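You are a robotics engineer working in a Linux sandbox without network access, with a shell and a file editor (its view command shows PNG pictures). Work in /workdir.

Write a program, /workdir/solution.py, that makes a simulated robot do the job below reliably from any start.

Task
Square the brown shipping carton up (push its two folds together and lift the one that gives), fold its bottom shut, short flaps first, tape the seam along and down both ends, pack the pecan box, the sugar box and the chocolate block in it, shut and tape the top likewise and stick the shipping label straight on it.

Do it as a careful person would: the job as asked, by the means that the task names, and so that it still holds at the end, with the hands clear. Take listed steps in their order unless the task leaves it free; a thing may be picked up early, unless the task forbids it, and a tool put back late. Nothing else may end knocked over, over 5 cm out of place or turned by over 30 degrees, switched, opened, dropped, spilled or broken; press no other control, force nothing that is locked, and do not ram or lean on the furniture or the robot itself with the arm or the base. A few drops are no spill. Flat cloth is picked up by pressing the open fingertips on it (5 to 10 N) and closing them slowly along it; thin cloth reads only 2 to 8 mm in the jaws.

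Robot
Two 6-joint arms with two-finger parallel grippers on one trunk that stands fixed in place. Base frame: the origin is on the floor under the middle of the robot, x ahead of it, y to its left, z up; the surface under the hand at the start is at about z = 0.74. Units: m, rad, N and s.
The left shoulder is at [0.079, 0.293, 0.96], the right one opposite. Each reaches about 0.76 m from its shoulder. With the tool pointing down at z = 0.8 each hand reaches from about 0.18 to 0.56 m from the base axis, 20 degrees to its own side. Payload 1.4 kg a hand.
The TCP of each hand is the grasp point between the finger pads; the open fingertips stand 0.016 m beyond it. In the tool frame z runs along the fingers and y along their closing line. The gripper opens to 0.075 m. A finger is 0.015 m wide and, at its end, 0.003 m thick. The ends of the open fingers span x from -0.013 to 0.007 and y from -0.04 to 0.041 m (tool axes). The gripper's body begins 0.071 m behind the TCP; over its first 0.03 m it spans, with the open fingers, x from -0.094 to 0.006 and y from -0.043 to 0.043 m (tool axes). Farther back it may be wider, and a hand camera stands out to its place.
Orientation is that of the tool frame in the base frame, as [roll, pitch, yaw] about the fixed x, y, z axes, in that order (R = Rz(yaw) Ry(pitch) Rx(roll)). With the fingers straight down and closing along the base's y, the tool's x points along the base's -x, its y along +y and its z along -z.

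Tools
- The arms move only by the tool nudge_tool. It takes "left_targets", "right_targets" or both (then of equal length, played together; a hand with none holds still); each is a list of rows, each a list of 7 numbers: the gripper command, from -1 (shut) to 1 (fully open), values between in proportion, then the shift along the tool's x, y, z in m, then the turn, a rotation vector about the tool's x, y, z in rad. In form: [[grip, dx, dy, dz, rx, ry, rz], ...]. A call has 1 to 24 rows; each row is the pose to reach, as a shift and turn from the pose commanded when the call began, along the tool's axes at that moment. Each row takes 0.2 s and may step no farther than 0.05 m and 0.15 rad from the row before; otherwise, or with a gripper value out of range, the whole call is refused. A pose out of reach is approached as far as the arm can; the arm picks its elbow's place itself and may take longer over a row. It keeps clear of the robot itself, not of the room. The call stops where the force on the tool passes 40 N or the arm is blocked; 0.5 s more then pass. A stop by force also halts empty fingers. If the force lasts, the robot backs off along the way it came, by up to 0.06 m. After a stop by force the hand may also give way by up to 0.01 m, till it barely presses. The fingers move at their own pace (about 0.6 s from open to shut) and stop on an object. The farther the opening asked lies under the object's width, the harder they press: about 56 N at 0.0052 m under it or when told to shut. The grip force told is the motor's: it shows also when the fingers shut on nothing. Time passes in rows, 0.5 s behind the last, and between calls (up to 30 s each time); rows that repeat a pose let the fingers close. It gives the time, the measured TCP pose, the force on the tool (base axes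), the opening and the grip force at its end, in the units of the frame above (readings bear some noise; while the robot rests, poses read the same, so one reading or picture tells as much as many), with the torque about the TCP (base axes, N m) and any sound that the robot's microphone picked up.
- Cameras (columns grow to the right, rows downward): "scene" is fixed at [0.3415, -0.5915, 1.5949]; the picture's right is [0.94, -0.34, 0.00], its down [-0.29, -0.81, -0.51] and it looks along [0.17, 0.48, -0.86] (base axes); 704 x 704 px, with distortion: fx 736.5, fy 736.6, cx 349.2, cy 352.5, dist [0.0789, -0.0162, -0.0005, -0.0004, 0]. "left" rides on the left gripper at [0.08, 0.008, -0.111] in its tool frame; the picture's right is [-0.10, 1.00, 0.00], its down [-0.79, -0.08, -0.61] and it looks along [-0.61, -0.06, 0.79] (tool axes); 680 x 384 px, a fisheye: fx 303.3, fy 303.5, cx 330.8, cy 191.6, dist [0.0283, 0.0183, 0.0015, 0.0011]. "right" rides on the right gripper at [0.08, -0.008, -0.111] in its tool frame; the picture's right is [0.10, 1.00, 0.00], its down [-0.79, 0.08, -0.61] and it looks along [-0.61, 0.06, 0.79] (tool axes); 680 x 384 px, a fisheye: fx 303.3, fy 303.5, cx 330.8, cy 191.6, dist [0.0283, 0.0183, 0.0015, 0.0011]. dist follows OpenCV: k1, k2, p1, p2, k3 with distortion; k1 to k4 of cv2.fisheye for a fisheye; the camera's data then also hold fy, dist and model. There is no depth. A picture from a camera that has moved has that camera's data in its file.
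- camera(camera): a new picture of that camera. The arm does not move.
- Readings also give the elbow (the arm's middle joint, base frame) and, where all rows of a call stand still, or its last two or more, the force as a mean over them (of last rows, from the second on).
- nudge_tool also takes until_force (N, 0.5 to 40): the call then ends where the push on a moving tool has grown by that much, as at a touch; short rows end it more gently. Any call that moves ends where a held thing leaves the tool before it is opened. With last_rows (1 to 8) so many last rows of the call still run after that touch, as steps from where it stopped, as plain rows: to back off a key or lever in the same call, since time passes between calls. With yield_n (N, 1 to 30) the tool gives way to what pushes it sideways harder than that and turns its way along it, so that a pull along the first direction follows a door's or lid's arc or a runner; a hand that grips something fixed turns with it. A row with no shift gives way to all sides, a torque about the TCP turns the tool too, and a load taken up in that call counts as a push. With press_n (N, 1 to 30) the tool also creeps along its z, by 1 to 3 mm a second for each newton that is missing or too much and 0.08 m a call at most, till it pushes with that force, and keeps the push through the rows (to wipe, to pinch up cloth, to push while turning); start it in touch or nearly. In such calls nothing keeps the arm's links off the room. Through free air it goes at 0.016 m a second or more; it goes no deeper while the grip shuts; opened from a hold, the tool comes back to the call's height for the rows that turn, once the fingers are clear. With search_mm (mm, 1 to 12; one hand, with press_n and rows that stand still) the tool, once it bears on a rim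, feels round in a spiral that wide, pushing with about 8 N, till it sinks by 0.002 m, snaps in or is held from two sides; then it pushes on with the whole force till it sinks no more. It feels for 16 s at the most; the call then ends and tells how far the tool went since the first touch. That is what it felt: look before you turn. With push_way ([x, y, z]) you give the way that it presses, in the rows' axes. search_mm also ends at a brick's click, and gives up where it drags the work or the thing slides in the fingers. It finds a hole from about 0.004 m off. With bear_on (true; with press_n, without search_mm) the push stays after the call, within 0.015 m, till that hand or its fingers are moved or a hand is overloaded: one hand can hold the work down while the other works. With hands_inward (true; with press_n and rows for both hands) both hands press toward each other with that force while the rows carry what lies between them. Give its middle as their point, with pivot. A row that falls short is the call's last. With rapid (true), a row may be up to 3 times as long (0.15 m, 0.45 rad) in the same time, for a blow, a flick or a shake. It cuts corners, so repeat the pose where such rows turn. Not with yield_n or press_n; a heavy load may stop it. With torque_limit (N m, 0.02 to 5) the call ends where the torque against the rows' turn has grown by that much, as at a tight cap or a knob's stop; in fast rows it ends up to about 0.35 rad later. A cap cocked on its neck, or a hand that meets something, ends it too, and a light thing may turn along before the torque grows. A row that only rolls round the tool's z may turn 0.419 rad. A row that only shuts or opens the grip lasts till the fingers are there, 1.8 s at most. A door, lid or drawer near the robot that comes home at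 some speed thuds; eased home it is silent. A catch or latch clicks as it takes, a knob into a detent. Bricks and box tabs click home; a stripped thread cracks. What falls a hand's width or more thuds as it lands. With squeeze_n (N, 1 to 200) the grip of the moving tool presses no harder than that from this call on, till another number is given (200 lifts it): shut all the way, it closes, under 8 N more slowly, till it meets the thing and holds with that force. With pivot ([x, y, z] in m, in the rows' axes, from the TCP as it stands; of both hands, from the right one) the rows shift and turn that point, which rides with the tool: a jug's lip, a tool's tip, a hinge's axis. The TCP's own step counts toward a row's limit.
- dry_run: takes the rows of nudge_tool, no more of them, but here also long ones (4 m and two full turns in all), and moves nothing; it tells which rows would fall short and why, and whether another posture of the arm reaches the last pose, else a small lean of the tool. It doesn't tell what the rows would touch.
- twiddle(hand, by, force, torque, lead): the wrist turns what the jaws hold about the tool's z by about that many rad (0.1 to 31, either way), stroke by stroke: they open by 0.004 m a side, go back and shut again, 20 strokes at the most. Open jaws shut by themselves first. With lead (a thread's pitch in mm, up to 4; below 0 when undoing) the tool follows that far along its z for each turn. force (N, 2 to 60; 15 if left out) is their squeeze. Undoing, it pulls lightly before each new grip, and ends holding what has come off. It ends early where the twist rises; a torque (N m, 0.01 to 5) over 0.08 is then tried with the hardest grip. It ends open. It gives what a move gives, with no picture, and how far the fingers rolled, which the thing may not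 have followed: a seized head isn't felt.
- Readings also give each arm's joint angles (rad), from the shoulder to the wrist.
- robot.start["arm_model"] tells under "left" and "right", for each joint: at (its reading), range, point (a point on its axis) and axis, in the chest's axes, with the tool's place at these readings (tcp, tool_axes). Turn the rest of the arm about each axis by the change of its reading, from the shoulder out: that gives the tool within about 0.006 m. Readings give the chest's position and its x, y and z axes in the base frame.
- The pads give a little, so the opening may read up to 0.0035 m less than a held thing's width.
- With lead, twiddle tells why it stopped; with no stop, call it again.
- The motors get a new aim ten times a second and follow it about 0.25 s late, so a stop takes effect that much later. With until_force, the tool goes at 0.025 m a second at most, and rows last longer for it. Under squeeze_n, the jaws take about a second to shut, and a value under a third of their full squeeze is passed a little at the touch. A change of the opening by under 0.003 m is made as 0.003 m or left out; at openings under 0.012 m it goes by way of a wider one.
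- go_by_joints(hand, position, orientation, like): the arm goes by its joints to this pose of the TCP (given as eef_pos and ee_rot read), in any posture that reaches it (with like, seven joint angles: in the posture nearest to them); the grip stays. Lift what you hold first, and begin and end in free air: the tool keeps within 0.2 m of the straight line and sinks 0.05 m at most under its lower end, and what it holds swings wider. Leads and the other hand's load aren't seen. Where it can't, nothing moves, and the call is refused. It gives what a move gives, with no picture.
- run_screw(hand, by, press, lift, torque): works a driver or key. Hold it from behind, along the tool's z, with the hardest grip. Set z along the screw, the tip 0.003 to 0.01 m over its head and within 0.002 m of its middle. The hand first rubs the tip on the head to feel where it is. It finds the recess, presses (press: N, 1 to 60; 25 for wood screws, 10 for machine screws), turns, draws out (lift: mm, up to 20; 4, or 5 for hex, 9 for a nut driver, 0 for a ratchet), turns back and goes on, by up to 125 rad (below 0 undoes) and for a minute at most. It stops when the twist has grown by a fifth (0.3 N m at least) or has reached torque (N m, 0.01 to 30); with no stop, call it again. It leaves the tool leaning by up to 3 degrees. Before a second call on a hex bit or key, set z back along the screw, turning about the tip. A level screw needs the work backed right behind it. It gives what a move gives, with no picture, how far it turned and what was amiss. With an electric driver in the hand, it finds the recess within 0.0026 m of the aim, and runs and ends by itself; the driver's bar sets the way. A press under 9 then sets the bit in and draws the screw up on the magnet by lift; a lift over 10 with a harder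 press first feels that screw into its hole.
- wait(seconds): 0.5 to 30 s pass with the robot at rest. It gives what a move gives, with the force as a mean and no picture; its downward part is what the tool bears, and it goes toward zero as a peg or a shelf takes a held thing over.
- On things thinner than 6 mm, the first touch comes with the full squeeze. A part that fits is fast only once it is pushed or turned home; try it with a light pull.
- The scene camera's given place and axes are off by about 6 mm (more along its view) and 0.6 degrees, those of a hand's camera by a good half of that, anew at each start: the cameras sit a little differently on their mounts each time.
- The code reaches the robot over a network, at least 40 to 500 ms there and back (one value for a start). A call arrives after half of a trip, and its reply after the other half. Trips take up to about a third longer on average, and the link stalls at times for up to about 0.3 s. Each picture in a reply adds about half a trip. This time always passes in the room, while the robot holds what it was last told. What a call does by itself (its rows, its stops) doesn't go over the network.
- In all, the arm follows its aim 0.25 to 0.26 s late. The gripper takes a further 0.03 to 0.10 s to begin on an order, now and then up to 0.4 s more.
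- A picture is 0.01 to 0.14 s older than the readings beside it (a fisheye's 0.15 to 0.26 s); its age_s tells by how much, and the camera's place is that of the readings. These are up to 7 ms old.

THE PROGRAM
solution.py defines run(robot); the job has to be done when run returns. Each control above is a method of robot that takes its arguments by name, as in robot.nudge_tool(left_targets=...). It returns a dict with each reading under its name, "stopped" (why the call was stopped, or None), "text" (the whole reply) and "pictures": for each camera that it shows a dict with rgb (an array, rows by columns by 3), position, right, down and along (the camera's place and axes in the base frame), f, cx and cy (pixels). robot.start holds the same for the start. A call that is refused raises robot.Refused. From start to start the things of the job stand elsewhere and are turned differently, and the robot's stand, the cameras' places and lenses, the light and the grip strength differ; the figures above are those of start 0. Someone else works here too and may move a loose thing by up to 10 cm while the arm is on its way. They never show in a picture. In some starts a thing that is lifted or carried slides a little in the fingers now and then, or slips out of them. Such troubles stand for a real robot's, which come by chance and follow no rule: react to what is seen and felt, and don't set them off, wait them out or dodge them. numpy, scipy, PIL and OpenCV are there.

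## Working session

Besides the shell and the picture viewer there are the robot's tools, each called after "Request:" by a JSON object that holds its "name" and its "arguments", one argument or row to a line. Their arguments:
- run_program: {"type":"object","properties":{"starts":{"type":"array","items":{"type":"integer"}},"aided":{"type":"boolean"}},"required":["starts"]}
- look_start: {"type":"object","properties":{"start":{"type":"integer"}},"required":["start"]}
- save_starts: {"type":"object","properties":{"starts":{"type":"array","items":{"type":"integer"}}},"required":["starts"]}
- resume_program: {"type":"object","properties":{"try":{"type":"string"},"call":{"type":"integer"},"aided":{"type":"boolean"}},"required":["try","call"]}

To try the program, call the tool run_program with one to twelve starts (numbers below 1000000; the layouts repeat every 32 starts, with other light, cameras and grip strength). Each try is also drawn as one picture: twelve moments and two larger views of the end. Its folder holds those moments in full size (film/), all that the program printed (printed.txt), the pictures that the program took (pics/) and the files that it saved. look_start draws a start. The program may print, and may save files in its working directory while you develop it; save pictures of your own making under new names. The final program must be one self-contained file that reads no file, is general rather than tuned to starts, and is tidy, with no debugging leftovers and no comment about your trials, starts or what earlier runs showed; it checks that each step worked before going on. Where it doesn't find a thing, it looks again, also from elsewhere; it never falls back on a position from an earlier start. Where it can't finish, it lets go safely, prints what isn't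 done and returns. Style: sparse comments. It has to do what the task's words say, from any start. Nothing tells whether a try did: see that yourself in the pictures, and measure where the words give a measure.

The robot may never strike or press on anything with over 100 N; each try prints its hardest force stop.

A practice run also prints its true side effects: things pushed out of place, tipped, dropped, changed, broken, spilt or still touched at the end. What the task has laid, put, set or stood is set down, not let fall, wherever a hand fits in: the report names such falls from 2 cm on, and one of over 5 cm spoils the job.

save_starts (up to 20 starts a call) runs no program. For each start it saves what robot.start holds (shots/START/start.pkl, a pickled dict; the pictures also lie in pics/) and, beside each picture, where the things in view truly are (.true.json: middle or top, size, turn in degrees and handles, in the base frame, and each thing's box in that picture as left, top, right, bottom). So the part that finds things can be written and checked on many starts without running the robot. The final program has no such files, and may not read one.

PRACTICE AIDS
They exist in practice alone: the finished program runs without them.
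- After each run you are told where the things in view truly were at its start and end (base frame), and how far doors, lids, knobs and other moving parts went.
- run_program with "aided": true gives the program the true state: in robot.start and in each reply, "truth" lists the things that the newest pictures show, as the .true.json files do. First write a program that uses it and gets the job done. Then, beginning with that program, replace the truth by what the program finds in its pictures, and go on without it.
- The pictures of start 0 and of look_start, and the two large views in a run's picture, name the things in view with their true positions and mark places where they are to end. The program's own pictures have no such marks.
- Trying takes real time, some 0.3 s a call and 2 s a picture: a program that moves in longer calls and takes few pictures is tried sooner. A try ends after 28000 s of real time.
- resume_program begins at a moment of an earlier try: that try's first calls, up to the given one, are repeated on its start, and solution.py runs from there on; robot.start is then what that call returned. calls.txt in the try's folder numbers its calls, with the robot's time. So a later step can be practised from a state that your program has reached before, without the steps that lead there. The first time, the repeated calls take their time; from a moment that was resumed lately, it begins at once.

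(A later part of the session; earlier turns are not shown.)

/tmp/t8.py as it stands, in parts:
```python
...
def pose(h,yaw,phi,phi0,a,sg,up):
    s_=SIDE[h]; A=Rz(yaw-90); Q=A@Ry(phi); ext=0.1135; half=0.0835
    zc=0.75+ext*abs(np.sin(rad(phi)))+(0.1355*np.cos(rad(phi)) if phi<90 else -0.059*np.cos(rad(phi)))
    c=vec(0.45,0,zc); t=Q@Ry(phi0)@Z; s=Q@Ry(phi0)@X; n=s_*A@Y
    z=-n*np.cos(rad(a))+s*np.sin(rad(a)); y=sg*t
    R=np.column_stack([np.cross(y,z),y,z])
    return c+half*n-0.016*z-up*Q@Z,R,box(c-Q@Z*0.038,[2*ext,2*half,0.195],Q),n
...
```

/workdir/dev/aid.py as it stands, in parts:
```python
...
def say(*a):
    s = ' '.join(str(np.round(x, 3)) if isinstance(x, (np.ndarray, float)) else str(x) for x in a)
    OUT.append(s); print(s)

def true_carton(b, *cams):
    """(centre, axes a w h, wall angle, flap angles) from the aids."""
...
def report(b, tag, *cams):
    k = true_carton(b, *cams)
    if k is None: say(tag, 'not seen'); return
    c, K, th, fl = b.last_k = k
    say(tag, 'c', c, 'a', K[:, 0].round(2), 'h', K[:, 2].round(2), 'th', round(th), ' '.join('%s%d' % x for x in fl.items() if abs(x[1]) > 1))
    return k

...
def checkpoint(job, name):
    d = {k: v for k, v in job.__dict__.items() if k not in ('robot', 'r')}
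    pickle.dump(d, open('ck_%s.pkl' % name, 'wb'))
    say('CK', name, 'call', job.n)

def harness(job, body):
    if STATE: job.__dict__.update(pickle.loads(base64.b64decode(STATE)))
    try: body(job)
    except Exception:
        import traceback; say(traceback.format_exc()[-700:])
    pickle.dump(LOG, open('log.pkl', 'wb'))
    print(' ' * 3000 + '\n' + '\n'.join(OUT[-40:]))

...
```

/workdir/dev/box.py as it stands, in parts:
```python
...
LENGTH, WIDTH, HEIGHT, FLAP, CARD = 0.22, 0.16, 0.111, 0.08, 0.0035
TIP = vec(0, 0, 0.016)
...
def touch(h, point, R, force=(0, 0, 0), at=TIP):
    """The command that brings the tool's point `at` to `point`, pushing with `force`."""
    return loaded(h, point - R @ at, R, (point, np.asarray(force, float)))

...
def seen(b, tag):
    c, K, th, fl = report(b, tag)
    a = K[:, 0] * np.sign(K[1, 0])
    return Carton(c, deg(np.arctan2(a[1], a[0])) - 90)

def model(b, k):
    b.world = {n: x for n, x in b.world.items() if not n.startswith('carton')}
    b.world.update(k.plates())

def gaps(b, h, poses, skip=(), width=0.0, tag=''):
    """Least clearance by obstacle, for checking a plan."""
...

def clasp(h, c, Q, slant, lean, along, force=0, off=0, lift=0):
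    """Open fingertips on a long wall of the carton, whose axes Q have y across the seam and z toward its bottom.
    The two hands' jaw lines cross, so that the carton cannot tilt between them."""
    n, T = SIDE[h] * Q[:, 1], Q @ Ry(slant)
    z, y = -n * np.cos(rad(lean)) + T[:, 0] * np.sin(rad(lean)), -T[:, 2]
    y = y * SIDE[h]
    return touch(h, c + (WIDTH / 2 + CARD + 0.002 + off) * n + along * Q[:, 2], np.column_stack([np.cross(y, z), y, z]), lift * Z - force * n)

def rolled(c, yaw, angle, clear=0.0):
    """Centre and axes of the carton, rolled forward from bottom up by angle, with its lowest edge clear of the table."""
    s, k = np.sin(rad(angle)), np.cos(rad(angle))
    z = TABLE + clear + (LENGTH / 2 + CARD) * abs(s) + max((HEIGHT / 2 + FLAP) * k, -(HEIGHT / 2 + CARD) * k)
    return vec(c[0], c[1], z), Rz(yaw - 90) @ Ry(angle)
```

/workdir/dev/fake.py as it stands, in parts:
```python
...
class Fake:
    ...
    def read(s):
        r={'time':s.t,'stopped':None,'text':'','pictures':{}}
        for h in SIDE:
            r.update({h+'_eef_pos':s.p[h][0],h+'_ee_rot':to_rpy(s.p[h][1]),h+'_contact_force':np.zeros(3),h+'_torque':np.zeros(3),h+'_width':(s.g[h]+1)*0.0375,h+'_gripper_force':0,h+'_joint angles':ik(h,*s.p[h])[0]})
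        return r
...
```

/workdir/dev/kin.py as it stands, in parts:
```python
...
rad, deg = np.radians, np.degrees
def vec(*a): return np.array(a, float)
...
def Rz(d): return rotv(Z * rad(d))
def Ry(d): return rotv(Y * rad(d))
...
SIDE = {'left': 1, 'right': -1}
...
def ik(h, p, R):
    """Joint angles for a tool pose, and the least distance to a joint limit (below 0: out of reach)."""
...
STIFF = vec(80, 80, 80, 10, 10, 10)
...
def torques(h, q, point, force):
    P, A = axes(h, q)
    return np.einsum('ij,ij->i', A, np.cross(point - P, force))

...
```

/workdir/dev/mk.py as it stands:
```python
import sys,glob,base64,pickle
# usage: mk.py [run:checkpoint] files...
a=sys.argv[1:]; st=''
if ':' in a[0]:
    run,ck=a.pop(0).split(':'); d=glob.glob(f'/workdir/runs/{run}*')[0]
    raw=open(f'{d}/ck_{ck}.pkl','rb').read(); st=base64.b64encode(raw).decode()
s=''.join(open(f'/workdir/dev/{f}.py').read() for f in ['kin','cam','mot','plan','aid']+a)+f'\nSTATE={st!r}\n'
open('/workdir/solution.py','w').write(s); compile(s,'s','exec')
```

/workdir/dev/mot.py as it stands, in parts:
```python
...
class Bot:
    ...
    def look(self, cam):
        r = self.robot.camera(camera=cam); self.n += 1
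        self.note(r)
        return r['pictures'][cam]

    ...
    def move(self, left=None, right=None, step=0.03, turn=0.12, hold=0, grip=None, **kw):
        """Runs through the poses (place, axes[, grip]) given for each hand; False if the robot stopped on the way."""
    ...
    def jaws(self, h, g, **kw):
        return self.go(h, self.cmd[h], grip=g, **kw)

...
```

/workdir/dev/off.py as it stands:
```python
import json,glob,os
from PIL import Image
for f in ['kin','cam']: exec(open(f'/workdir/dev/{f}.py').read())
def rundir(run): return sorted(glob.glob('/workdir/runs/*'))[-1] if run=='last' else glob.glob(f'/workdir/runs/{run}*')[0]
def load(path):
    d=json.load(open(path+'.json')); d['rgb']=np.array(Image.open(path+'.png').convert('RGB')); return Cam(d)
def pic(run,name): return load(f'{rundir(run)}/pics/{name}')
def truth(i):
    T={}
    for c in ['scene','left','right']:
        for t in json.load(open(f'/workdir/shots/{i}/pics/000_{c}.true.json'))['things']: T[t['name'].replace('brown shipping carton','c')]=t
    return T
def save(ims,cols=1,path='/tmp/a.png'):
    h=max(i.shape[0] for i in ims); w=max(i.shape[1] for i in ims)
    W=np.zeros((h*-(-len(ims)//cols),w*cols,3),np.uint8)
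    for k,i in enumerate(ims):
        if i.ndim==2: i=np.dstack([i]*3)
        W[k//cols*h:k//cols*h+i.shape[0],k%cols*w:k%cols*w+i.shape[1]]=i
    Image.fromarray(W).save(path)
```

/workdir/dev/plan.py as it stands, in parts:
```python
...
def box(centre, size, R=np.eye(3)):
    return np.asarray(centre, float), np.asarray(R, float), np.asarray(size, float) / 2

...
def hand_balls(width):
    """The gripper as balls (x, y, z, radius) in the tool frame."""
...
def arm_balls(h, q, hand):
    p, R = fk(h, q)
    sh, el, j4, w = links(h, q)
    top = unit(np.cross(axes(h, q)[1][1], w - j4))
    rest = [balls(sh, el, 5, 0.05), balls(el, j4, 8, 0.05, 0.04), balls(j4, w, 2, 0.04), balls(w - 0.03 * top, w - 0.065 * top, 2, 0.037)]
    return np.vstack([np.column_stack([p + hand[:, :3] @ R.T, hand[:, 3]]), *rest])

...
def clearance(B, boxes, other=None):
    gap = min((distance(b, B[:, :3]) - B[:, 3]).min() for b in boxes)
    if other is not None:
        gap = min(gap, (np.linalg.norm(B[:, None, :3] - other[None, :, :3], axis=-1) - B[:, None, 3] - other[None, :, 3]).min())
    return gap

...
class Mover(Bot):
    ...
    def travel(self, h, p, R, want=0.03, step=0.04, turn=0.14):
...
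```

Request:
{"name": "run_program", "arguments": {
  "starts": [27],
  "aided": true
}}

```text
start 27: the program ran to its end; ended at 757 s after 406 calls; force stops 0; side effects: none; picture: runs/055_start27/film.png
truly, at the start (base frame, m): brown shipping carton middle [0.425, 0.1, 0.742], turned -90.0 degrees; pecan box middle [0.436, 0.316, 0.762], turned 87.0 degrees; brown shipping carton inside top [0.375, 0.1, 0.823], turned -90.0 degrees; sugar box middle [0.275, -0.273, 0.762], turned 75.0 degrees; chocolate block middle [0.29, 0.36, 0.753], turned -92.0 degrees; shipping label middle [0.518, 0.31, 0.815], turned -90.0 degrees; brown shipping carton back bottom flap middle [0.329, -0.06, 0.751], turned to 0.0 degrees (shut 90.0, open 0.0); brown shipping carton right bottom flap middle [0.333, -0.09, 0.745], turned to -0.0 degrees (shut 90.0, open 0.0); brown shipping carton left bottom flap middle [0.333, 0.13, 0.748], turned to 0.0 degrees (shut 90.0, open 0.0); brown shipping carton back wall middle [0.425, -0.06, 0.751], turned to 178.0 degrees (shut 90.0, open 0.0); brown shipping carton front bottom flap middle [0.329, 0.1, 0.742], turned to 0.0 degrees (shut 90.0, open 0.0); brown shipping carton left wall middle [0.425, 0.13, 0.748], turned to 2.0 degrees (shut 90.0, open 0.0); label feeder middle [0.544, 0.31, 0.777], turned -90.0 degrees; brown shipping carton right wall middle [0.425, -0.09, 0.745], turned to 2.0 degrees (shut 90.0, open 0.0); brown shipping carton left top flap middle [0.517, 0.13, 0.748], turned to 0.0 degrees (shut 90.0, open 0.0); brown shipping carton back top flap middle [0.521, -0.06, 0.751], turned to 0.0 degrees (shut 90.0, open 0.0)
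truly, at the end (base frame, m): brown shipping carton middle [0.471, 0.072, 0.742], turned -122.0 degrees; pecan box middle [0.438, 0.323, 0.762], turned 84.0 degrees; brown shipping carton inside top [0.43, 0.099, 0.824], turned -122.0 degrees; sugar box middle [0.275, -0.273, 0.762], turned 75.0 degrees; chocolate block middle [0.29, 0.36, 0.753], turned -92.0 degrees; shipping label middle [0.518, 0.31, 0.815], turned -90.0 degrees; brown shipping carton back wall middle [0.386, -0.063, 0.751], turned to 178.0 degrees (shut 90.0, open 0.0); brown shipping carton right wall middle [0.369, -0.088, 0.745], turned to 2.0 degrees (shut 90.0, open 0.0); brown shipping carton back top flap middle [0.467, -0.114, 0.751], turned to 0.2 degrees (shut 90.0, open 0.0); brown shipping carton right top flap middle [0.448, -0.138, 0.745], turned to 0.1 degrees (shut 90.0, open 0.0); brown shipping carton back bottom flap middle [0.304, -0.011, 0.751], turned to 0.1 degrees (shut 90.0, open 0.0); brown shipping carton right bottom flap middle [0.292, -0.038, 0.745], turned to 0.0 degrees (shut 90.0, open 0.0); brown shipping carton front top flap middle [0.553, 0.021, 0.742], turned to 0.0 degrees (shut 90.0, open 0.0); brown shipping carton left wall middle [0.488, 0.098, 0.748], turned to 2.0 degrees (shut 90.0, open 0.0); brown shipping carton left top flap middle [0.566, 0.048, 0.748], turned to 0.1 degrees (shut 90.0, open 0.0); brown shipping carton front bottom flap middle [0.39, 0.124, 0.742], turned to -0.0 degrees (shut 90.0, open 0.0)
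truly, parts that move: brown shipping carton back bottom flap turns from 90 (shut) to 0 (open) degrees: 0 at the start, 0 to 0.1 on the way, 0.1 at the end; brown shipping carton right bottom flap turns from 90 (shut) to 0 (open) degrees: -0 at the start, -0 to -0 on the way, 0 at the end; brown shipping carton left bottom flap turns from 90 (shut) to 0 (open) degrees: 0 at the start, 0 to 0 on the way, 0 at the end; brown shipping carton back wall turns from 90 (shut) to 0 (open) degrees: 178 at the start, 178 to 178 on the way, 178 at the end; brown shipping carton front bottom flap turns from 90 (shut) to 0 (open) degrees: 0 at the start, 0 to 0 on the way, -0 at the end; brown shipping carton left wall turns from 90 (shut) to 0 (open) degrees: 2 at the start, 2 to 2 on the way, 2 at the end; brown shipping carton right wall turns from 90 (shut) to 0 (open) degrees: 2 at the start, 2 to 2 on the way, 2 at the end; brown shipping carton left top flap turns from 90 (shut) to 0 (open) degrees: 0 at the start, 0 to 0.1 on the way, 0.1 at the end
                                                                                                                                                                                                                                                                                                                                                                                                                                                                                                                                                                                                                                                                                                                                                                                                                                                                                                                                                                                                                                                                                                                                                                                                                                                                                                                                                                                          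                                                                                                                                                                                                                                                                                                                                                                                                                                                                                                                                                                                                                                            
g-1 lx0: -30[7 5 8 6] -18[9 4 8 7] -8[8 7 8 6] 2[7 7 7 5] 12[4 3 5 4] 22[3 2 3 3] 32[4 2 2 3] 42[3 6 3 4]
g1 lx0: -30[5 4 15 5] -18[8 6 15 3] -8[7 7 14 5] 2[5 12 11 5] 12[5 3 10 2] 22[3 4 7 4] 32[3 6 7 5] 42[3 9 6 3]
g1 lx8: -30[6 3 8 5] -18[7 6 9 4] -8[6 4 10 7] 2[9 10 7 6] 12[6 7 5 4] 22[3 3 3 3] 32[4 5 4 3] 42[4 9 4 3]
g-1 lx15: -30[8 2 3 4] -18[5 2 4 4] -8[8 4 3 4] 2[10 6 5 5] 12[6 4 5 4] 22[4 4 2 4] 32[2 4 3 4] 42[4 5 3 3]
g-1 lx35: -30[3 5 3 5] -18[5 5 4 4] -8[6 6 4 5] 2[7 4 4 5] 12[5 3 4 7] 22[4 3 4 5] 32[3 2 3 6] 42[5 16 9 23]
```

```bash
cd /workdir/dev; python3 - <<'E'
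s=open('box.py').read()
s=s.replace("    y = y * SIDE[h]\n","    y = y * sg\n").replace("slant, lean, along, force=0","slant, lean, sg, along, force=0")
open('box.py','w').write(s)
E
cat > e22.py <<'E'
def push(b,h,t):
    W=1/vec(0.3,0.5,0.5,0.06,0.04,0.04); p,R=b.pose(h); q=ik(h,p,R)[0]; tau=(ik(h,*b.cmd[h][:2])[0]-q)*STIFF
    return np.linalg.lstsq(np.column_stack([torques(h,q,t,e)*W for e in np.eye(3)]),tau*W,rcond=None)[0]
def body(b):
    k=seen(b,'start'); k.angles.update(left=90,right=90,near=90,far=90); model(b,k)
    def both(grip,*ways,**kw): return b.move(**{h:[clasp(h,*rolled(*w[:4]),*grip[h],*w[4:]) for w in ways] for h in SIDE},**kw)
    c,yaw=k.c,k.yaw
    def tip(h): p,R=b.pose(h); return p+R@TIP
    last=None
    for sl,lr,g,al,F in ((70,24,0.9,0.01,8),(70,5,0.9,0.01,8),(70,24,0.9,0.01,8),(70,24,-1,0.01,8),(70,24,0.9,-0.02,8),(70,24,0.9,0.035,8),(70,24,0.9,0.01,4),(40,24,0.9,0.01,8),(100,24,0.9,0.01,8),(70,5,0.9,0.01,8),(70,24,0.9,0.01,8),(70,12,-1,0.01,8),(70,36,-1,0.01,8)):
        grip={'left':(15,28,1,0.01),'right':(sl,lr,1,al)}
        if last is None:
            for h in SIDE: b.jaws(h,0.9); b.travel(h,*clasp(h,*rolled(c,yaw,0),*grip[h],off=0.03))
        last=1; b.jaws('right',g)
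        both(grip,(c,yaw,0,0,0,0.02),(c,yaw,0,0,F,0),step=0.01); t0={h:tip(h) for h in SIDE}
        both(grip,(c,yaw,0,-0.015,F,0),step=0.005); s='%s'%((sl,lr,g,al,F),)
        for h in SIDE: s+=' | %s slid %d F%s'%(h[0],1000*(t0[h]-tip(h))[2],(k.R.T@push(b,h,tip(h))).round(1))
        say(s); b.look('right')
        both(grip,(c,yaw,0,-0.01,0,0.02),step=0.01)
def run(robot): harness(Mover(robot),body)
E
cd ..; python3 dev/mk.py 044:laid box tp e22;  python3 dev/fake.py 0.459 0.006 0.876 162 -1 | grep -i -A3 'limit\|Error' | cut -c1-100
```

```text
(no output)
```

Request:
{"name": "resume_program", "arguments": {
  "try": "044_start27",
  "call": 279,
  "aided": true
}}

```text
start 27: the program ran to its end; ended at 509 s after 71 calls; force stops 0; side effects: none; picture: runs/056_start27/film.png
truly, at the start (base frame, m): brown shipping carton middle [0.425, 0.1, 0.742], turned -90.0 degrees; pecan box middle [0.436, 0.316, 0.762], turned 87.0 degrees; brown shipping carton inside top [0.375, 0.1, 0.823], turned -90.0 degrees; sugar box middle [0.275, -0.273, 0.762], turned 75.0 degrees; chocolate block middle [0.29, 0.36, 0.753], turned -92.0 degrees; shipping label middle [0.518, 0.31, 0.815], turned -90.0 degrees; brown shipping carton back bottom flap middle [0.329, -0.06, 0.751], turned to 0.0 degrees (shut 90.0, open 0.0); brown shipping carton right bottom flap middle [0.333, -0.09, 0.745], turned to -0.0 degrees (shut 90.0, open 0.0); brown shipping carton left bottom flap middle [0.333, 0.13, 0.748], turned to 0.0 degrees (shut 90.0, open 0.0); brown shipping carton back wall middle [0.425, -0.06, 0.751], turned to 178.0 degrees (shut 90.0, open 0.0); brown shipping carton front bottom flap middle [0.329, 0.1, 0.742], turned to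 0.0 degrees (shut 90.0, open 0.0); brown shipping carton left wall middle [0.425, 0.13, 0.748], turned to 2.0 degrees (shut 90.0, open 0.0); label feeder middle [0.544, 0.31, 0.777], turned -90.0 degrees; brown shipping carton right wall middle [0.425, -0.09, 0.745], turned to 2.0 degrees (shut 90.0, open 0.0); brown shipping carton left top flap middle [0.517, 0.13, 0.748], turned to 0.0 degrees (shut 90.0, open 0.0); brown shipping carton back top flap middle [0.521, -0.06, 0.751], turned to 0.0 degrees (shut 90.0, open 0.0)
truly, at the end (base frame, m): brown shipping carton middle [0.479, -0.086, 0.876], turned -12.0 degrees; pecan box middle [0.436, 0.316, 0.762], turned 87.0 degrees; brown shipping carton inside top [0.496, -0.006, 0.926], turned -12.0 degrees; sugar box middle [0.275, -0.273, 0.762], turned 75.0 degrees; chocolate block middle [0.29, 0.36, 0.753], turned -92.0 degrees; shipping label middle [0.518, 0.31, 0.815], turned -90.0 degrees; brown shipping carton back wall middle [0.506, 0.075, 0.876], turned to 87.8 degrees (shut 90.0, open 0.0); brown shipping carton back bottom flap middle [0.498, 0.036, 0.932], turned to 90.0 degrees (shut 90.0, open 0.0); brown shipping carton front bottom flap middle [0.487, -0.046, 0.932], turned to 90.1 degrees (shut 90.0, open 0.0); brown shipping carton front top flap middle [0.479, -0.085, 0.78], turned to 1.7 degrees (shut 90.0, open 0.0); brown shipping carton back top flap middle [0.505, 0.073, 0.78], turned to 3.6 degrees (shut 90.0, open 0.0); brown shipping carton left bottom flap middle [0.423, 0.011, 0.926], turned to 93.3 degrees (shut 90.0, open 0.0); brown shipping carton left wall middle [0.383, 0.017, 0.876], turned to 92.2 degrees (shut 90.0, open 0.0); brown shipping carton left top flap middle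 [0.383, 0.017, 0.784], turned to -0.0 degrees (shut 90.0, open 0.0); brown shipping carton right bottom flap middle [0.562, -0.021, 0.928], turned to 90.9 degrees (shut 90.0, open 0.0); brown shipping carton right wall middle [0.602, -0.028, 0.876], turned to 92.2 degrees (shut 90.0, open 0.0)
truly, parts that move: brown shipping carton back bottom flap turns from 90 (shut) to 0 (open) degrees: 0 at the start, 0 to 90.4 on the way, 90 at the end; brown shipping carton right bottom flap turns from 90 (shut) to 0 (open) degrees: -0 at the start, -0 to 91.2 on the way, 90.9 at the end; brown shipping carton left bottom flap turns from 90 (shut) to 0 (open) degrees: 0 at the start, 0 to 93.5 on the way, 93.3 at the end; brown shipping carton back wall turns from 90 (shut) to 0 (open) degrees: 178 at the start, 87.8 to 178 on the way, 87.8 at the end; brown shipping carton front bottom flap turns from 90 (shut) to 0 (open) degrees: 0 at the start, 0 to 90.2 on the way, 90.1 at the end; brown shipping carton left wall turns from 90 (shut) to 0 (open) degrees: 2 at the start, 2 to 92.2 on the way, 92.2 at the end; brown shipping carton right wall turns from 90 (shut) to 0 (open) degrees: 2 at the start, 2 to 92.2 on the way, 92.2 at the end; brown shipping carton left top flap turns from 90 (shut) to 0 (open) degrees: 0 at the start, 0 to 0 on the way, -0 at the end
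                                                                                                                                                                                                                                                                                                                                                                                                                                                                                                                                                                                                                                                                                                                                                                                                                                                                                                                                                                                                                                                                                                                                                                                                                                                                                                                                                                                                    
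start c [0.458 0.006 0.876] a [-0.95  0.3   0.  ] h [-0. -0. -1.] th 92 bb90 bt6 fb90 lb94
(70, 24, 0.9, 0.01, 8) | l slid 2 F[-7.9 -0.7 -2.7] | r slid 16 F[ 9.  -0.9 -0.9]
(70, 5, 0.9, 0.01, 8) | l slid 3 F[-7.5  0.7 -4.1] | r slid 1 F[11.4 -2.1 -4. ]
(70, 24, 0.9, 0.01, 8) | l slid 4 F[-7.5  0.5 -3.4] | r slid 14 F[ 9.2 -1.1 -1.4]
(70, 24, -1, 0.01, 8) | l slid 3 F[-7.5  0.2 -3.9] | r slid 14 F[ 9.3 -0.6 -0.9]
(70, 24, 0.9, -0.02, 8) | l slid 2 F[-7.7 -0.2 -2.6] | r slid 15 F[ 8.5 -0.8 -1. ]
(70, 24, 0.9, 0.035, 8) | l slid 2 F[-7.6 -0.3 -3. ] | r slid 15 F[ 9.8 -1.2 -1.4]
(70, 24, 0.9, 0.01, 4) | l slid 2 F[-3.8  0.  -2.4] | r slid 14 F[ 5.4 -0.8 -0.7]
(40, 24, 0.9, 0.01, 8) | l slid 2 F[-9.8  0.3 -4.4] | r slid 0 F[13.4 -5.1 -4.2]
(100, 24, 0.9, 0.01, 8) | l slid 2 F[-7.3 -0.2 -2.5] | r slid 14 F[ 9.  -0.1 -1.7]
(70, 5, 0.9, 0.01, 8) | l slid 2 F[-7.2  0.6 -3.6] | r slid 1 F[11.  -1.7 -4. ]
(70, 24, 0.9, 0.01, 8) | l slid 3 F[-7.2  1.2 -4. ] | r slid 15 F[ 9.  -0.9 -1.3]
(70, 12, -1, 0.01, 8) | l slid 3 F[-8.3 -0.5 -2.6] | r slid 0 F[10.9 -1.6 -3.6]
(70, 36, -1, 0.01, 8) | l slid 1 F[-7.8 -1.5 -1.4] | r slid 15 F[ 8.9 -0.4 -1.2]
```

```bash
cd /workdir/dev; python3 - <<'E'
s=open('box.py').read()
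a=s.index('def clasp'); e=s.index('def rolled')
s=s[:a]+'''def clasp(h, c, yaw, angle, clear=0.0, force=0, off=0):
    """Level fingers on a long wall: the left tip is a pivot, the open right jaws turn the carton about it."""
    c, Q = rolled(c, yaw, angle, clear)
    slant, lean = {'left': (12, 32), 'right': (angle - 15, angle / 15)}[h]
    n, T = SIDE[h] * Q[:, 1], Rz(yaw - 90) @ Ry(slant)
    z, y = -n * np.cos(rad(lean)) + T[:, 0] * np.sin(rad(lean)), -T[:, 2]
    point = c + (WIDTH / 2 + CARD + 0.002 + off) * n - 0.05 * Q[:, 0] - 0.004 * Q[:, 2]
    return touch(h, point, np.column_stack([np.cross(y, z), y, z]), (0.5 * Z if clear > 0 else 0) - force * n)

'''+s[e:]
open('box.py','w').write(s)
E
cat > e21.py <<'E'
def body(b):
    def both(*ways,**kw): return b.move(**{h:[clasp(h,*w) for w in ways] for h in SIDE},**kw)
    home=vec(0.47,0); F=7; Y0=74
    c,K,_,_=report(b,'look'); w=K[:,1]*np.sign(K[1,1]); yaw=deg(np.arctan2(w[1],w[0]))
    C,Q=rolled(c,yaw,0); b.world={n:x for n,x in b.world.items() if not n.startswith('carton')}; b.world['carton']=box(C-0.038*Q[:,2],[0.227,0.167,0.195],Q)
    for h in SIDE:
        b.jaws(h,0.8 if h=='right' else -1); b.travel(h,*clasp(h,c,yaw,0,off=0.03))
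        gaps(b,h,[clasp(h,home,Y0,a,0.01) for a in (0,30,60,90)],('carton',),0.07)
    both((c,yaw,0),(c,yaw,0,0,F),step=0.01)
    both((home,Y0,0,0.008,F),step=0.01,turn=0.06)
    for a in (15,30,45,60,75,90):
        both((home,Y0,a-7.5,0.012,F),(home,Y0,a,0.012,F),step=0.012,turn=0.07); r=true_carton(b); got=deg(np.arccos(-r[1][2,2]))
        say(a,round(got),r[0],r[1][:,1].round(2),b.r.get('heard'))
        if abs(got-a)>25: return
    both((home,Y0,90,-0.004,F),(home,Y0,90,-0.002),(home,Y0,90,0,0,0.03),step=0.008)
    report(b,'lying'); checkpoint(b,'lying')
def run(robot): harness(Mover(robot),body)
E
cd ..; python3 dev/mk.py 044:laid box tp e21;  python3 dev/fake.py 0.459 0.006 0.876 162 -1 | cut -c1-150 | head -12
```

```text
  gaps  left {'margin': 0.294}
Traceback (most recent call last):
  File "/workdir/solution.py", line 391, in harness
    try: body(job)
         ~~~~^^^^^
  File "/workdir/solution.py", line 601, in body
    b.jaws(h,0.8 if h=='right' else -1); b.travel(h,*clasp(h,c,yaw,0,off=0.03))
                                         ~~~~~~~~^^^^^^^^^^^^^^^^^^^^^^^^^^^^^^
  File "/workdir/solution.py", line 328, in travel
    if margin < 0: raise RuntimeError('the %s hand cannot reach %s' % (h, p.round(2)))
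                   ^^^^^^^^^^^^^^^^^^^^^^^^^^^^^^^^^^^^^^^^^^^^^^^^^^^^^^^^^^^^^^^^^^^
RuntimeError: the right hand cannot reach [ 0.37 -0.1   0.87]
```

```bash
cat > /tmp/t9.py <<'E'
exec(open('/workdir/dev/off.py').read())
for f in ['mot','plan','box']: exec(open(f'/workdir/dev/{f}.py').read())
def pose(cx,yaw,angle,s0,l0,l1,aoff):
    c,Q=rolled(vec(cx,0),yaw,angle,0.01); n=-Q[:,1]; T=Rz(yaw-90)@Ry(angle+s0); lean=l0+(l1-l0)*angle/90
    z,y=-n*np.cos(rad(lean))+T[:,0]*np.sin(rad(lean)),-T[:,2]
    R=np.column_stack([np.cross(y,z),y,z]); return c+0.085*n-aoff*Q[:,0]-0.016*z,R
for o in ((0.46,72,-15,0,6,0.05),(0.46,72,0,0,6,0.05),(0.46,72,0,20,6,0.05),(0.46,72,15,25,6,0.05),(0.46,72,15,25,8,0.03),(0.46,72,25,20,8,0.03)):
    print(o)
    for a in (0,45,90):
        p,R=pose(o[0],o[1],a,*o[2:]); print('  ',a,*ik('right',p,R),R[2,2].round(2))
E
python3 /tmp/t9.py
```

```text
(0.46, 72, -15, 0, 6, 0.05)
   0 [ 0.3135  0.9291  2.7105 -2.0688  0.6276 -1.8326] -0.5327655235884694 0.0
   45 [ 0.2964  0.1889  2.7505 -1.3257  0.6563 -1.0818] 0.21025194862766305 -0.03
   90 [ 0.1828  0.352   2.5101 -1.0912  0.5329 -0.4361] 0.44482217291446524 -0.1
(0.46, 72, 0, 0, 6, 0.05)
   0 [ 0.3171  0.8623  2.7372 -2.0288  0.6313 -1.5708] -0.49275277729069433 0.0
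   45 [ 0.2775  0.1403  2.7105 -1.2171  0.6297 -0.8369] 0.31885672627495243 -0.04
   90 [ 0.1588  0.372   2.4444 -1.0188  0.4836 -0.2015] 0.4485508358937287 -0.1
(0.46, 72, 0, 20, 6, 0.05)
   0 [ 0.5823  0.9104  2.8271 -2.1667  1.2455 -1.5708] -0.6306696265787655 0.0
   45 [ 0.3661 -0.049   2.697  -0.8645  0.8534 -0.9394] 0.35702465421734075 -0.16
   90 [ 0.1588  0.372   2.4444 -1.0188  0.4836 -0.2015] 0.4485508358937287 -0.1
(0.46, 72, 15, 25, 6, 0.05)
   0 [ 0.6434  0.6233  2.881  -1.822   1.3819 -1.3536] -0.285963294295976 -0.11
   45 [ 0.3444 -0.0926  2.5864 -0.6017  0.8225 -0.7625] 0.46756654011174037 -0.23
   90 [ 0.1369  0.4132  2.3806 -0.9811  0.435   0.043 ] 0.40001797901426606 -0.1
(0.46, 72, 15, 25, 8, 0.03)
   0 [ 0.5719  0.6137  2.8342 -1.7636  1.3108 -1.3618] -0.2276280670549522 -0.11
   45 [ 0.3205 -0.0119  2.5637 -0.6353  0.8122 -0.7849] 0.490269634822992 -0.25
   90 [ 0.1409  0.4546  2.3668 -0.9286  0.4387 -0.0291] 0.40367003027717874 -0.13
(0.46, 72, 25, 20, 8, 0.03)
   0 [ 0.4831  0.4905  2.824  -1.5825  1.121  -1.2284] -0.046523008293297696 -0.14
   45 [ 0.2733  0.0304  2.5151 -0.6162  0.7047 -0.6369] 0.5388711685493095 -0.23
   90 [ 0.1268  0.4924  2.3221 -0.9147  0.401   0.1355] 0.3660206194528677 -0.13
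```

```bash
cat > /tmp/t9.py <<'E'
exec(open('/workdir/dev/off.py').read())
for f in ['mot','plan','box']: exec(open(f'/workdir/dev/{f}.py').read())
hand=hand_balls(0.06); floor=[box([0.4,-0.4,0.74],[0.6,0.42,0.1]),box([0.4,0.4,0.74],[0.6,0.46,0.1]),box([0.75,0,0.69],[1.2,2,0.1])]
def pose(h,cx,yaw,angle,slant,lean,aoff,hoff,sg=1):
    c,Q=rolled(vec(cx,0),yaw,angle,0.0); n=SIDE[h]*Q[:,1]; T=Rz(yaw-90)@Ry(slant)
    z,y=-n*np.cos(rad(lean))+T[:,0]*np.sin(rad(lean)),-sg*T[:,2]
    R=np.column_stack([np.cross(y,z),y,z]); return c+0.085*n-aoff*Q[:,0]+hoff*Q[:,2]-0.016*z,R
def sc(h,*o):
    p,R=pose(h,*o)
    if R[2,2]<-0.16: return -9
    q,m=ik(h,p,R)
    if m<0: return m
    return min(m,0.1+10*clearance(arm_balls(h,q,hand),floor))
res=[]
for cx in (0.45,0.48):
 for yaw in (70,78,86):
  for aoff in (-0.02,0,0.02,0.04):
   for hoff in (0,0.015):
    L=max((min(sc('left',cx,yaw,a,s,l,aoff,hoff) for a in (0,45,90)),s,l) for s in (15,25,40) for l in (14,20,26,32))
    for sg in (1,-1):
     for s0 in (-15,0,15,30,45,60,90):
      r=[max((sc('right',cx,yaw,a,a+s0,l,aoff,hoff,sg),l) for l in (-15,-8,0,5,9,13,18)) for a in (0,30,60,90)]
      res.append((round(min(L[0],*[x[0] for x in r]),2),cx,yaw,aoff,hoff,sg,s0,[(round(float(x[0]),2),x[1]) for x in r],np.round(L,2)))
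res.sort(key=lambda r:-r[0])
for r in res[:14]: print(*r)
E
time python3 /tmp/t9.py
```

```text
0.25 0.48 70 0.02 0.015 1 45 [(0.27, 13), (0.59, 9), (0.44, 9), (0.31, 9)] [ 0.25 15.   32.  ]
0.25 0.48 70 0.02 0.015 1 60 [(0.31, 9), (0.52, 9), (0.39, 5), (0.29, 5)] [ 0.25 15.   32.  ]
0.25 0.48 78 0.04 0.015 1 45 [(0.35, 13), (0.42, 9), (0.29, 9), (0.25, 0)] [ 0.38 15.   32.  ]
0.24 0.45 70 0.02 0.015 1 60 [(0.24, 9), (0.54, 9), (0.4, 5), (0.27, 9)] [ 0.26 15.   32.  ]
0.24 0.48 70 0.02 0 1 60 [(0.24, 9), (0.53, 9), (0.41, 5), (0.28, 9)] [ 0.25 15.   32.  ]
0.24 0.48 70 0.04 0.015 1 60 [(0.26, 9), (0.55, 9), (0.4, 5), (0.32, 5)] [ 0.24 15.   32.  ]
0.24 0.48 78 0.04 0.015 1 60 [(0.41, 9), (0.36, 9), (0.27, 0), (0.24, 0)] [ 0.38 15.   32.  ]
0.22 0.48 70 0.04 0.015 1 45 [(0.22, 13), (0.55, 9), (0.45, 9), (0.34, 5)] [ 0.24 15.   32.  ]
0.22 0.48 78 0.02 0.015 1 30 [(0.23, 18), (0.45, 9), (0.33, 9), (0.22, 9)] [ 0.31 15.   32.  ]
0.21 0.45 78 0.02 0 1 45 [(0.25, 13), (0.42, 9), (0.3, 9), (0.21, 5)] [ 0.31 15.   32.  ]
0.21 0.48 78 0.04 0 1 45 [(0.27, 13), (0.42, 9), (0.3, 9), (0.21, 0)] [ 0.33 15.   32.  ]
0.21 0.48 78 0.04 0.015 1 90 [(0.33, 9), (0.28, 0), (0.26, 0), (0.21, 0)] [ 0.38 15.   32.  ]
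0.2 0.45 78 0.02 0.015 1 45 [(0.33, 13), (0.41, 9), (0.29, 9), (0.2, 5)] [ 0.31 15.   32.  ]
0.2 0.45 78 0.04 0.015 1 45 [(0.28, 13), (0.43, 9), (0.3, 9), (0.2, 5)] [ 0.39 15.   32.  ]
real	0m3.818s
user	0m3.998s
sys	0m0.024s
```

```bash
cd /workdir/dev; sed -i "s/{'left': (12, 32), 'right': (angle - 15, angle \/ 15)}/{'left': (14, 31), 'right': (angle + 48, np.interp(angle, [0, 30, 90], [11, 7, 4]))}/; s/- 0.05 \* Q\[:, 0\] - 0.004 \* Q\[:, 2\]/- 0.035 * Q[:, 0] + 0.01 * Q[:, 2]/" box.py; sed -i 's/Y0=74/Y0=76/' e21.py; cd ..; python3 dev/mk.py 044:laid box tp e21;  python3 dev/fake.py 0.459 0.006 0.876 162 -1 | cut -c1-150 | head -12
```

```text
  gaps  left {'margin': 0.323}
  gaps  right {'margin': 0.238}
15 0 [0.459 0.006 0.876] [ 0.31  0.95 -0.  ] None
30 0 [0.459 0.006 0.876] [ 0.31  0.95 -0.  ] None
```

Request:
{"name": "resume_program", "arguments": {
  "try": "044_start27",
  "call": 279,
  "aided": true
}}

```text
start 27: the program ran to its end; ended at 436 s after 22 calls; force stops 0; side effects: none; picture: runs/057_start27/film.png
truly, at the start (base frame, m): brown shipping carton middle [0.425, 0.1, 0.742], turned -90.0 degrees; pecan box middle [0.436, 0.316, 0.762], turned 87.0 degrees; brown shipping carton inside top [0.375, 0.1, 0.823], turned -90.0 degrees; sugar box middle [0.275, -0.273, 0.762], turned 75.0 degrees; chocolate block middle [0.29, 0.36, 0.753], turned -92.0 degrees; shipping label middle [0.518, 0.31, 0.815], turned -90.0 degrees; brown shipping carton back bottom flap middle [0.329, -0.06, 0.751], turned to 0.0 degrees (shut 90.0, open 0.0); brown shipping carton right bottom flap middle [0.333, -0.09, 0.745], turned to -0.0 degrees (shut 90.0, open 0.0); brown shipping carton left bottom flap middle [0.333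, 0.13, 0.748], turned to 0.0 degrees (shut 90.0, open 0.0); brown shipping carton back wall middle [0.425, -0.06, 0.751], turned to 178.0 degrees (shut 90.0, open 0.0); brown shipping carton front bottom flap middle [0.329, 0.1, 0.742], turned to 0.0 degrees (shut 90.0, open 0.0); brown shipping carton left wall middle [0.425, 0.13, 0.748], turned to 2.0 degrees (shut 90.0, open 0.0); label feeder middle [0.544, 0.31, 0.777], turned -90.0 degrees; brown shipping carton right wall middle [0.425, -0.09, 0.745], turned to 2.0 degrees (shut 90.0, open 0.0); brown shipping carton left top flap middle [0.517, 0.13, 0.748], turned to 0.0 degrees (shut 90.0, open 0.0); brown shipping carton back top flap middle [0.521, -0.06, 0.751], turned to 0.0 degrees (shut 90.0, open 0.0)
truly, at the end (base frame, m): brown shipping carton middle [0.432, -0.083, 0.853], turned -99.0 degrees; pecan box middle [0.436, 0.316, 0.762], turned 87.0 degrees; sugar box middle [0.275, -0.273, 0.762], turned 75.0 degrees; chocolate block middle [0.29, 0.36, 0.753], turned -92.0 degrees; shipping label middle [0.518, 0.31, 0.815], turned -90.0 degrees; brown shipping carton back wall middle [0.456, 0.078, 0.854], turned to 87.8 degrees (shut 90.0, open 0.0); brown shipping carton front bottom flap middle [0.493, -0.051, 0.852], turned to 90.2 degrees (shut 90.0, open 0.0); brown shipping carton back bottom flap middle [0.505, 0.03, 0.855], turned to 90.3 degrees (shut 90.0, open 0.0); brown shipping carton left bottom flap middle [0.495, -0.006, 0.925], turned to 91.5 degrees (shut 90.0, open 0.0); brown shipping carton front top flap middle [0.337, -0.069, 0.853], turned to 0.8 degrees (shut 90.0, open 0.0); brown shipping carton back top flap middle [0.361, 0.089, 0.854], turned to 5.2 degrees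 (shut 90.0, open 0.0); brown shipping carton left wall middle [0.445, 0.002, 0.965], turned to 92.2 degrees (shut 90.0, open 0.0); brown shipping carton left top flap middle [0.353, 0.016, 0.965], turned to 0.0 degrees (shut 90.0, open 0.0); brown shipping carton right wall middle [0.443, -0.007, 0.742], turned to 92.2 degrees (shut 90.0, open 0.0); brown shipping carton right top flap middle [0.352, 0.007, 0.742], turned to 0.7 degrees (shut 90.0, open 0.0); red tape gun middle [0.525, -0.337, 0.769], turned 75.0 degrees
truly, parts that move: brown shipping carton back bottom flap turns from 90 (shut) to 0 (open) degrees: 0 at the start, 0 to 90.4 on the way, 90.3 at the end; brown shipping carton right bottom flap turns from 90 (shut) to 0 (open) degrees: -0 at the start, -0 to 91.2 on the way, 91.1 at the end; brown shipping carton left bottom flap turns from 90 (shut) to 0 (open) degrees: 0 at the start, 0 to 93.5 on the way, 91.5 at the end; brown shipping carton back wall turns from 90 (shut) to 0 (open) degrees: 178 at the start, 87.8 to 178 on the way, 87.8 at the end; brown shipping carton front bottom flap turns from 90 (shut) to 0 (open) degrees: 0 at the start, 0 to 90.2 on the way, 90.2 at the end; brown shipping carton left wall turns from 90 (shut) to 0 (open) degrees: 2 at the start, 2 to 92.2 on the way, 92.2 at the end; brown shipping carton right wall turns from 90 (shut) to 0 (open) degrees: 2 at the start, 2 to 92.2 on the way, 92.2 at the end; brown shipping carton left top flap turns from 90 (shut) to 0 (open) degrees: 0 at the start, 0 to 0 on the way, 0 at the end
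                                                                                                                                                                                                                                                                                                                                                                                                                                                                                                                                                                                                                                                                                                                                                                                                                                                                                                                                                                                                                                                                                                                                                                                                                                                                                                                                                                                                                                                                                                                                                                                                                                                                                                                                                                                                                                                                                                                                                                                                                                                           
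look c [0.458 0.006 0.876] a [-0.95  0.3   0.  ] h [-0. -0. -1.] th 92 bb90 bt6 fb90 lb94
15 17 [ 0.464 -0.002  0.905] [0.19 0.98 0.01] None
30 33 [ 0.463 -0.002  0.918] [ 0.2   0.98 -0.02] None
45 65 [0.447 0.002 0.915] [ 0.16  0.99 -0.02] None
60 80 [0.445 0.001 0.911] [ 0.14  0.99 -0.03] None
75 90 [ 0.448 -0.001  0.894] [ 0.1   0.99 -0.03] None
90 98 [ 0.452 -0.005  0.866] [ 0.05  1.   -0.05] None
lying c [ 0.444 -0.003  0.854] a [0.01 0.04 1.  ] h [-0.99  0.15 -0.  ] th 92 bb90 bt5 fb90 lb92
CK lying call 301
```

```bash
cd /workdir; ls dev runs | head -150; wc -c dev/*.py
```

```text
dev:
aid.py
box.py
cam.py
e1.py
e10.py
e11.py
e12.py
e13.py
e14.py
e15.py
e16.py
e17.py
e18.py
e19.py
e2.py
e20.py
e21.py
e22.py
e23.py
e3.py
e4.py
e5.py
e6.py
e7.py
e8.py
e9.py
fake.py
kin.py
lib0.py
mk.py
mont.py
mot.py
off.py
plan.py
tp.py

runs:
003_start2
004_start2
005_start27
006_start27
007_start27
008_start27
009_start27
010_start27
011_start27
012_start27
013_start27
014_start27
015_start27
016_start27
017_start27
018_start27
019_start27
020_start27
021_start27
022_start27
023_start27
024_start27
025_start27
026_start27
027_start27
028_start27
029_start27
030_start27
031_start27
032_start27
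033_start27
034_start27
035_start27
036_start27
037_start27
038_start27
039_start27
040_start27
041_start27
042_start27
043_start27
044_start27
045_start27
046_start27
047_start27
048_start27
049_start27
050_start27
051_start27
052_start27
053_start27
054_start27
055_start27
056_start27
057_start27
 3041 dev/aid.py
 8364 dev/box.py
 2524 dev/cam.py
 1358 dev/e1.py
 2811 dev/e10.py
 2221 dev/e11.py
 2004 dev/e12.py
 1280 dev/e13.py
 3073 dev/e14.py
 3133 dev/e15.py
 3613 dev/e16.py
  707 dev/e17.py
 1489 dev/e18.py
  730 dev/e19.py
 1211 dev/e2.py
 1814 dev/e20.py
 1100 dev/e21.py
 1431 dev/e22.py
 1547 dev/e23.py
 1818 dev/e3.py
 1110 dev/e4.py
 2106 dev/e5.py
 1910 dev/e6.py
 3062 dev/e7.py
  107 dev/e8.py
 1201 dev/e9.py
 2058 dev/fake.py
 3329 dev/kin.py
  646 dev/lib0.py
  437 dev/mk.py
 1121 dev/mont.py
 4841 dev/mot.py
  978 dev/off.py
 5093 dev/plan.py
 1990 dev/tp.py
75258 total
```

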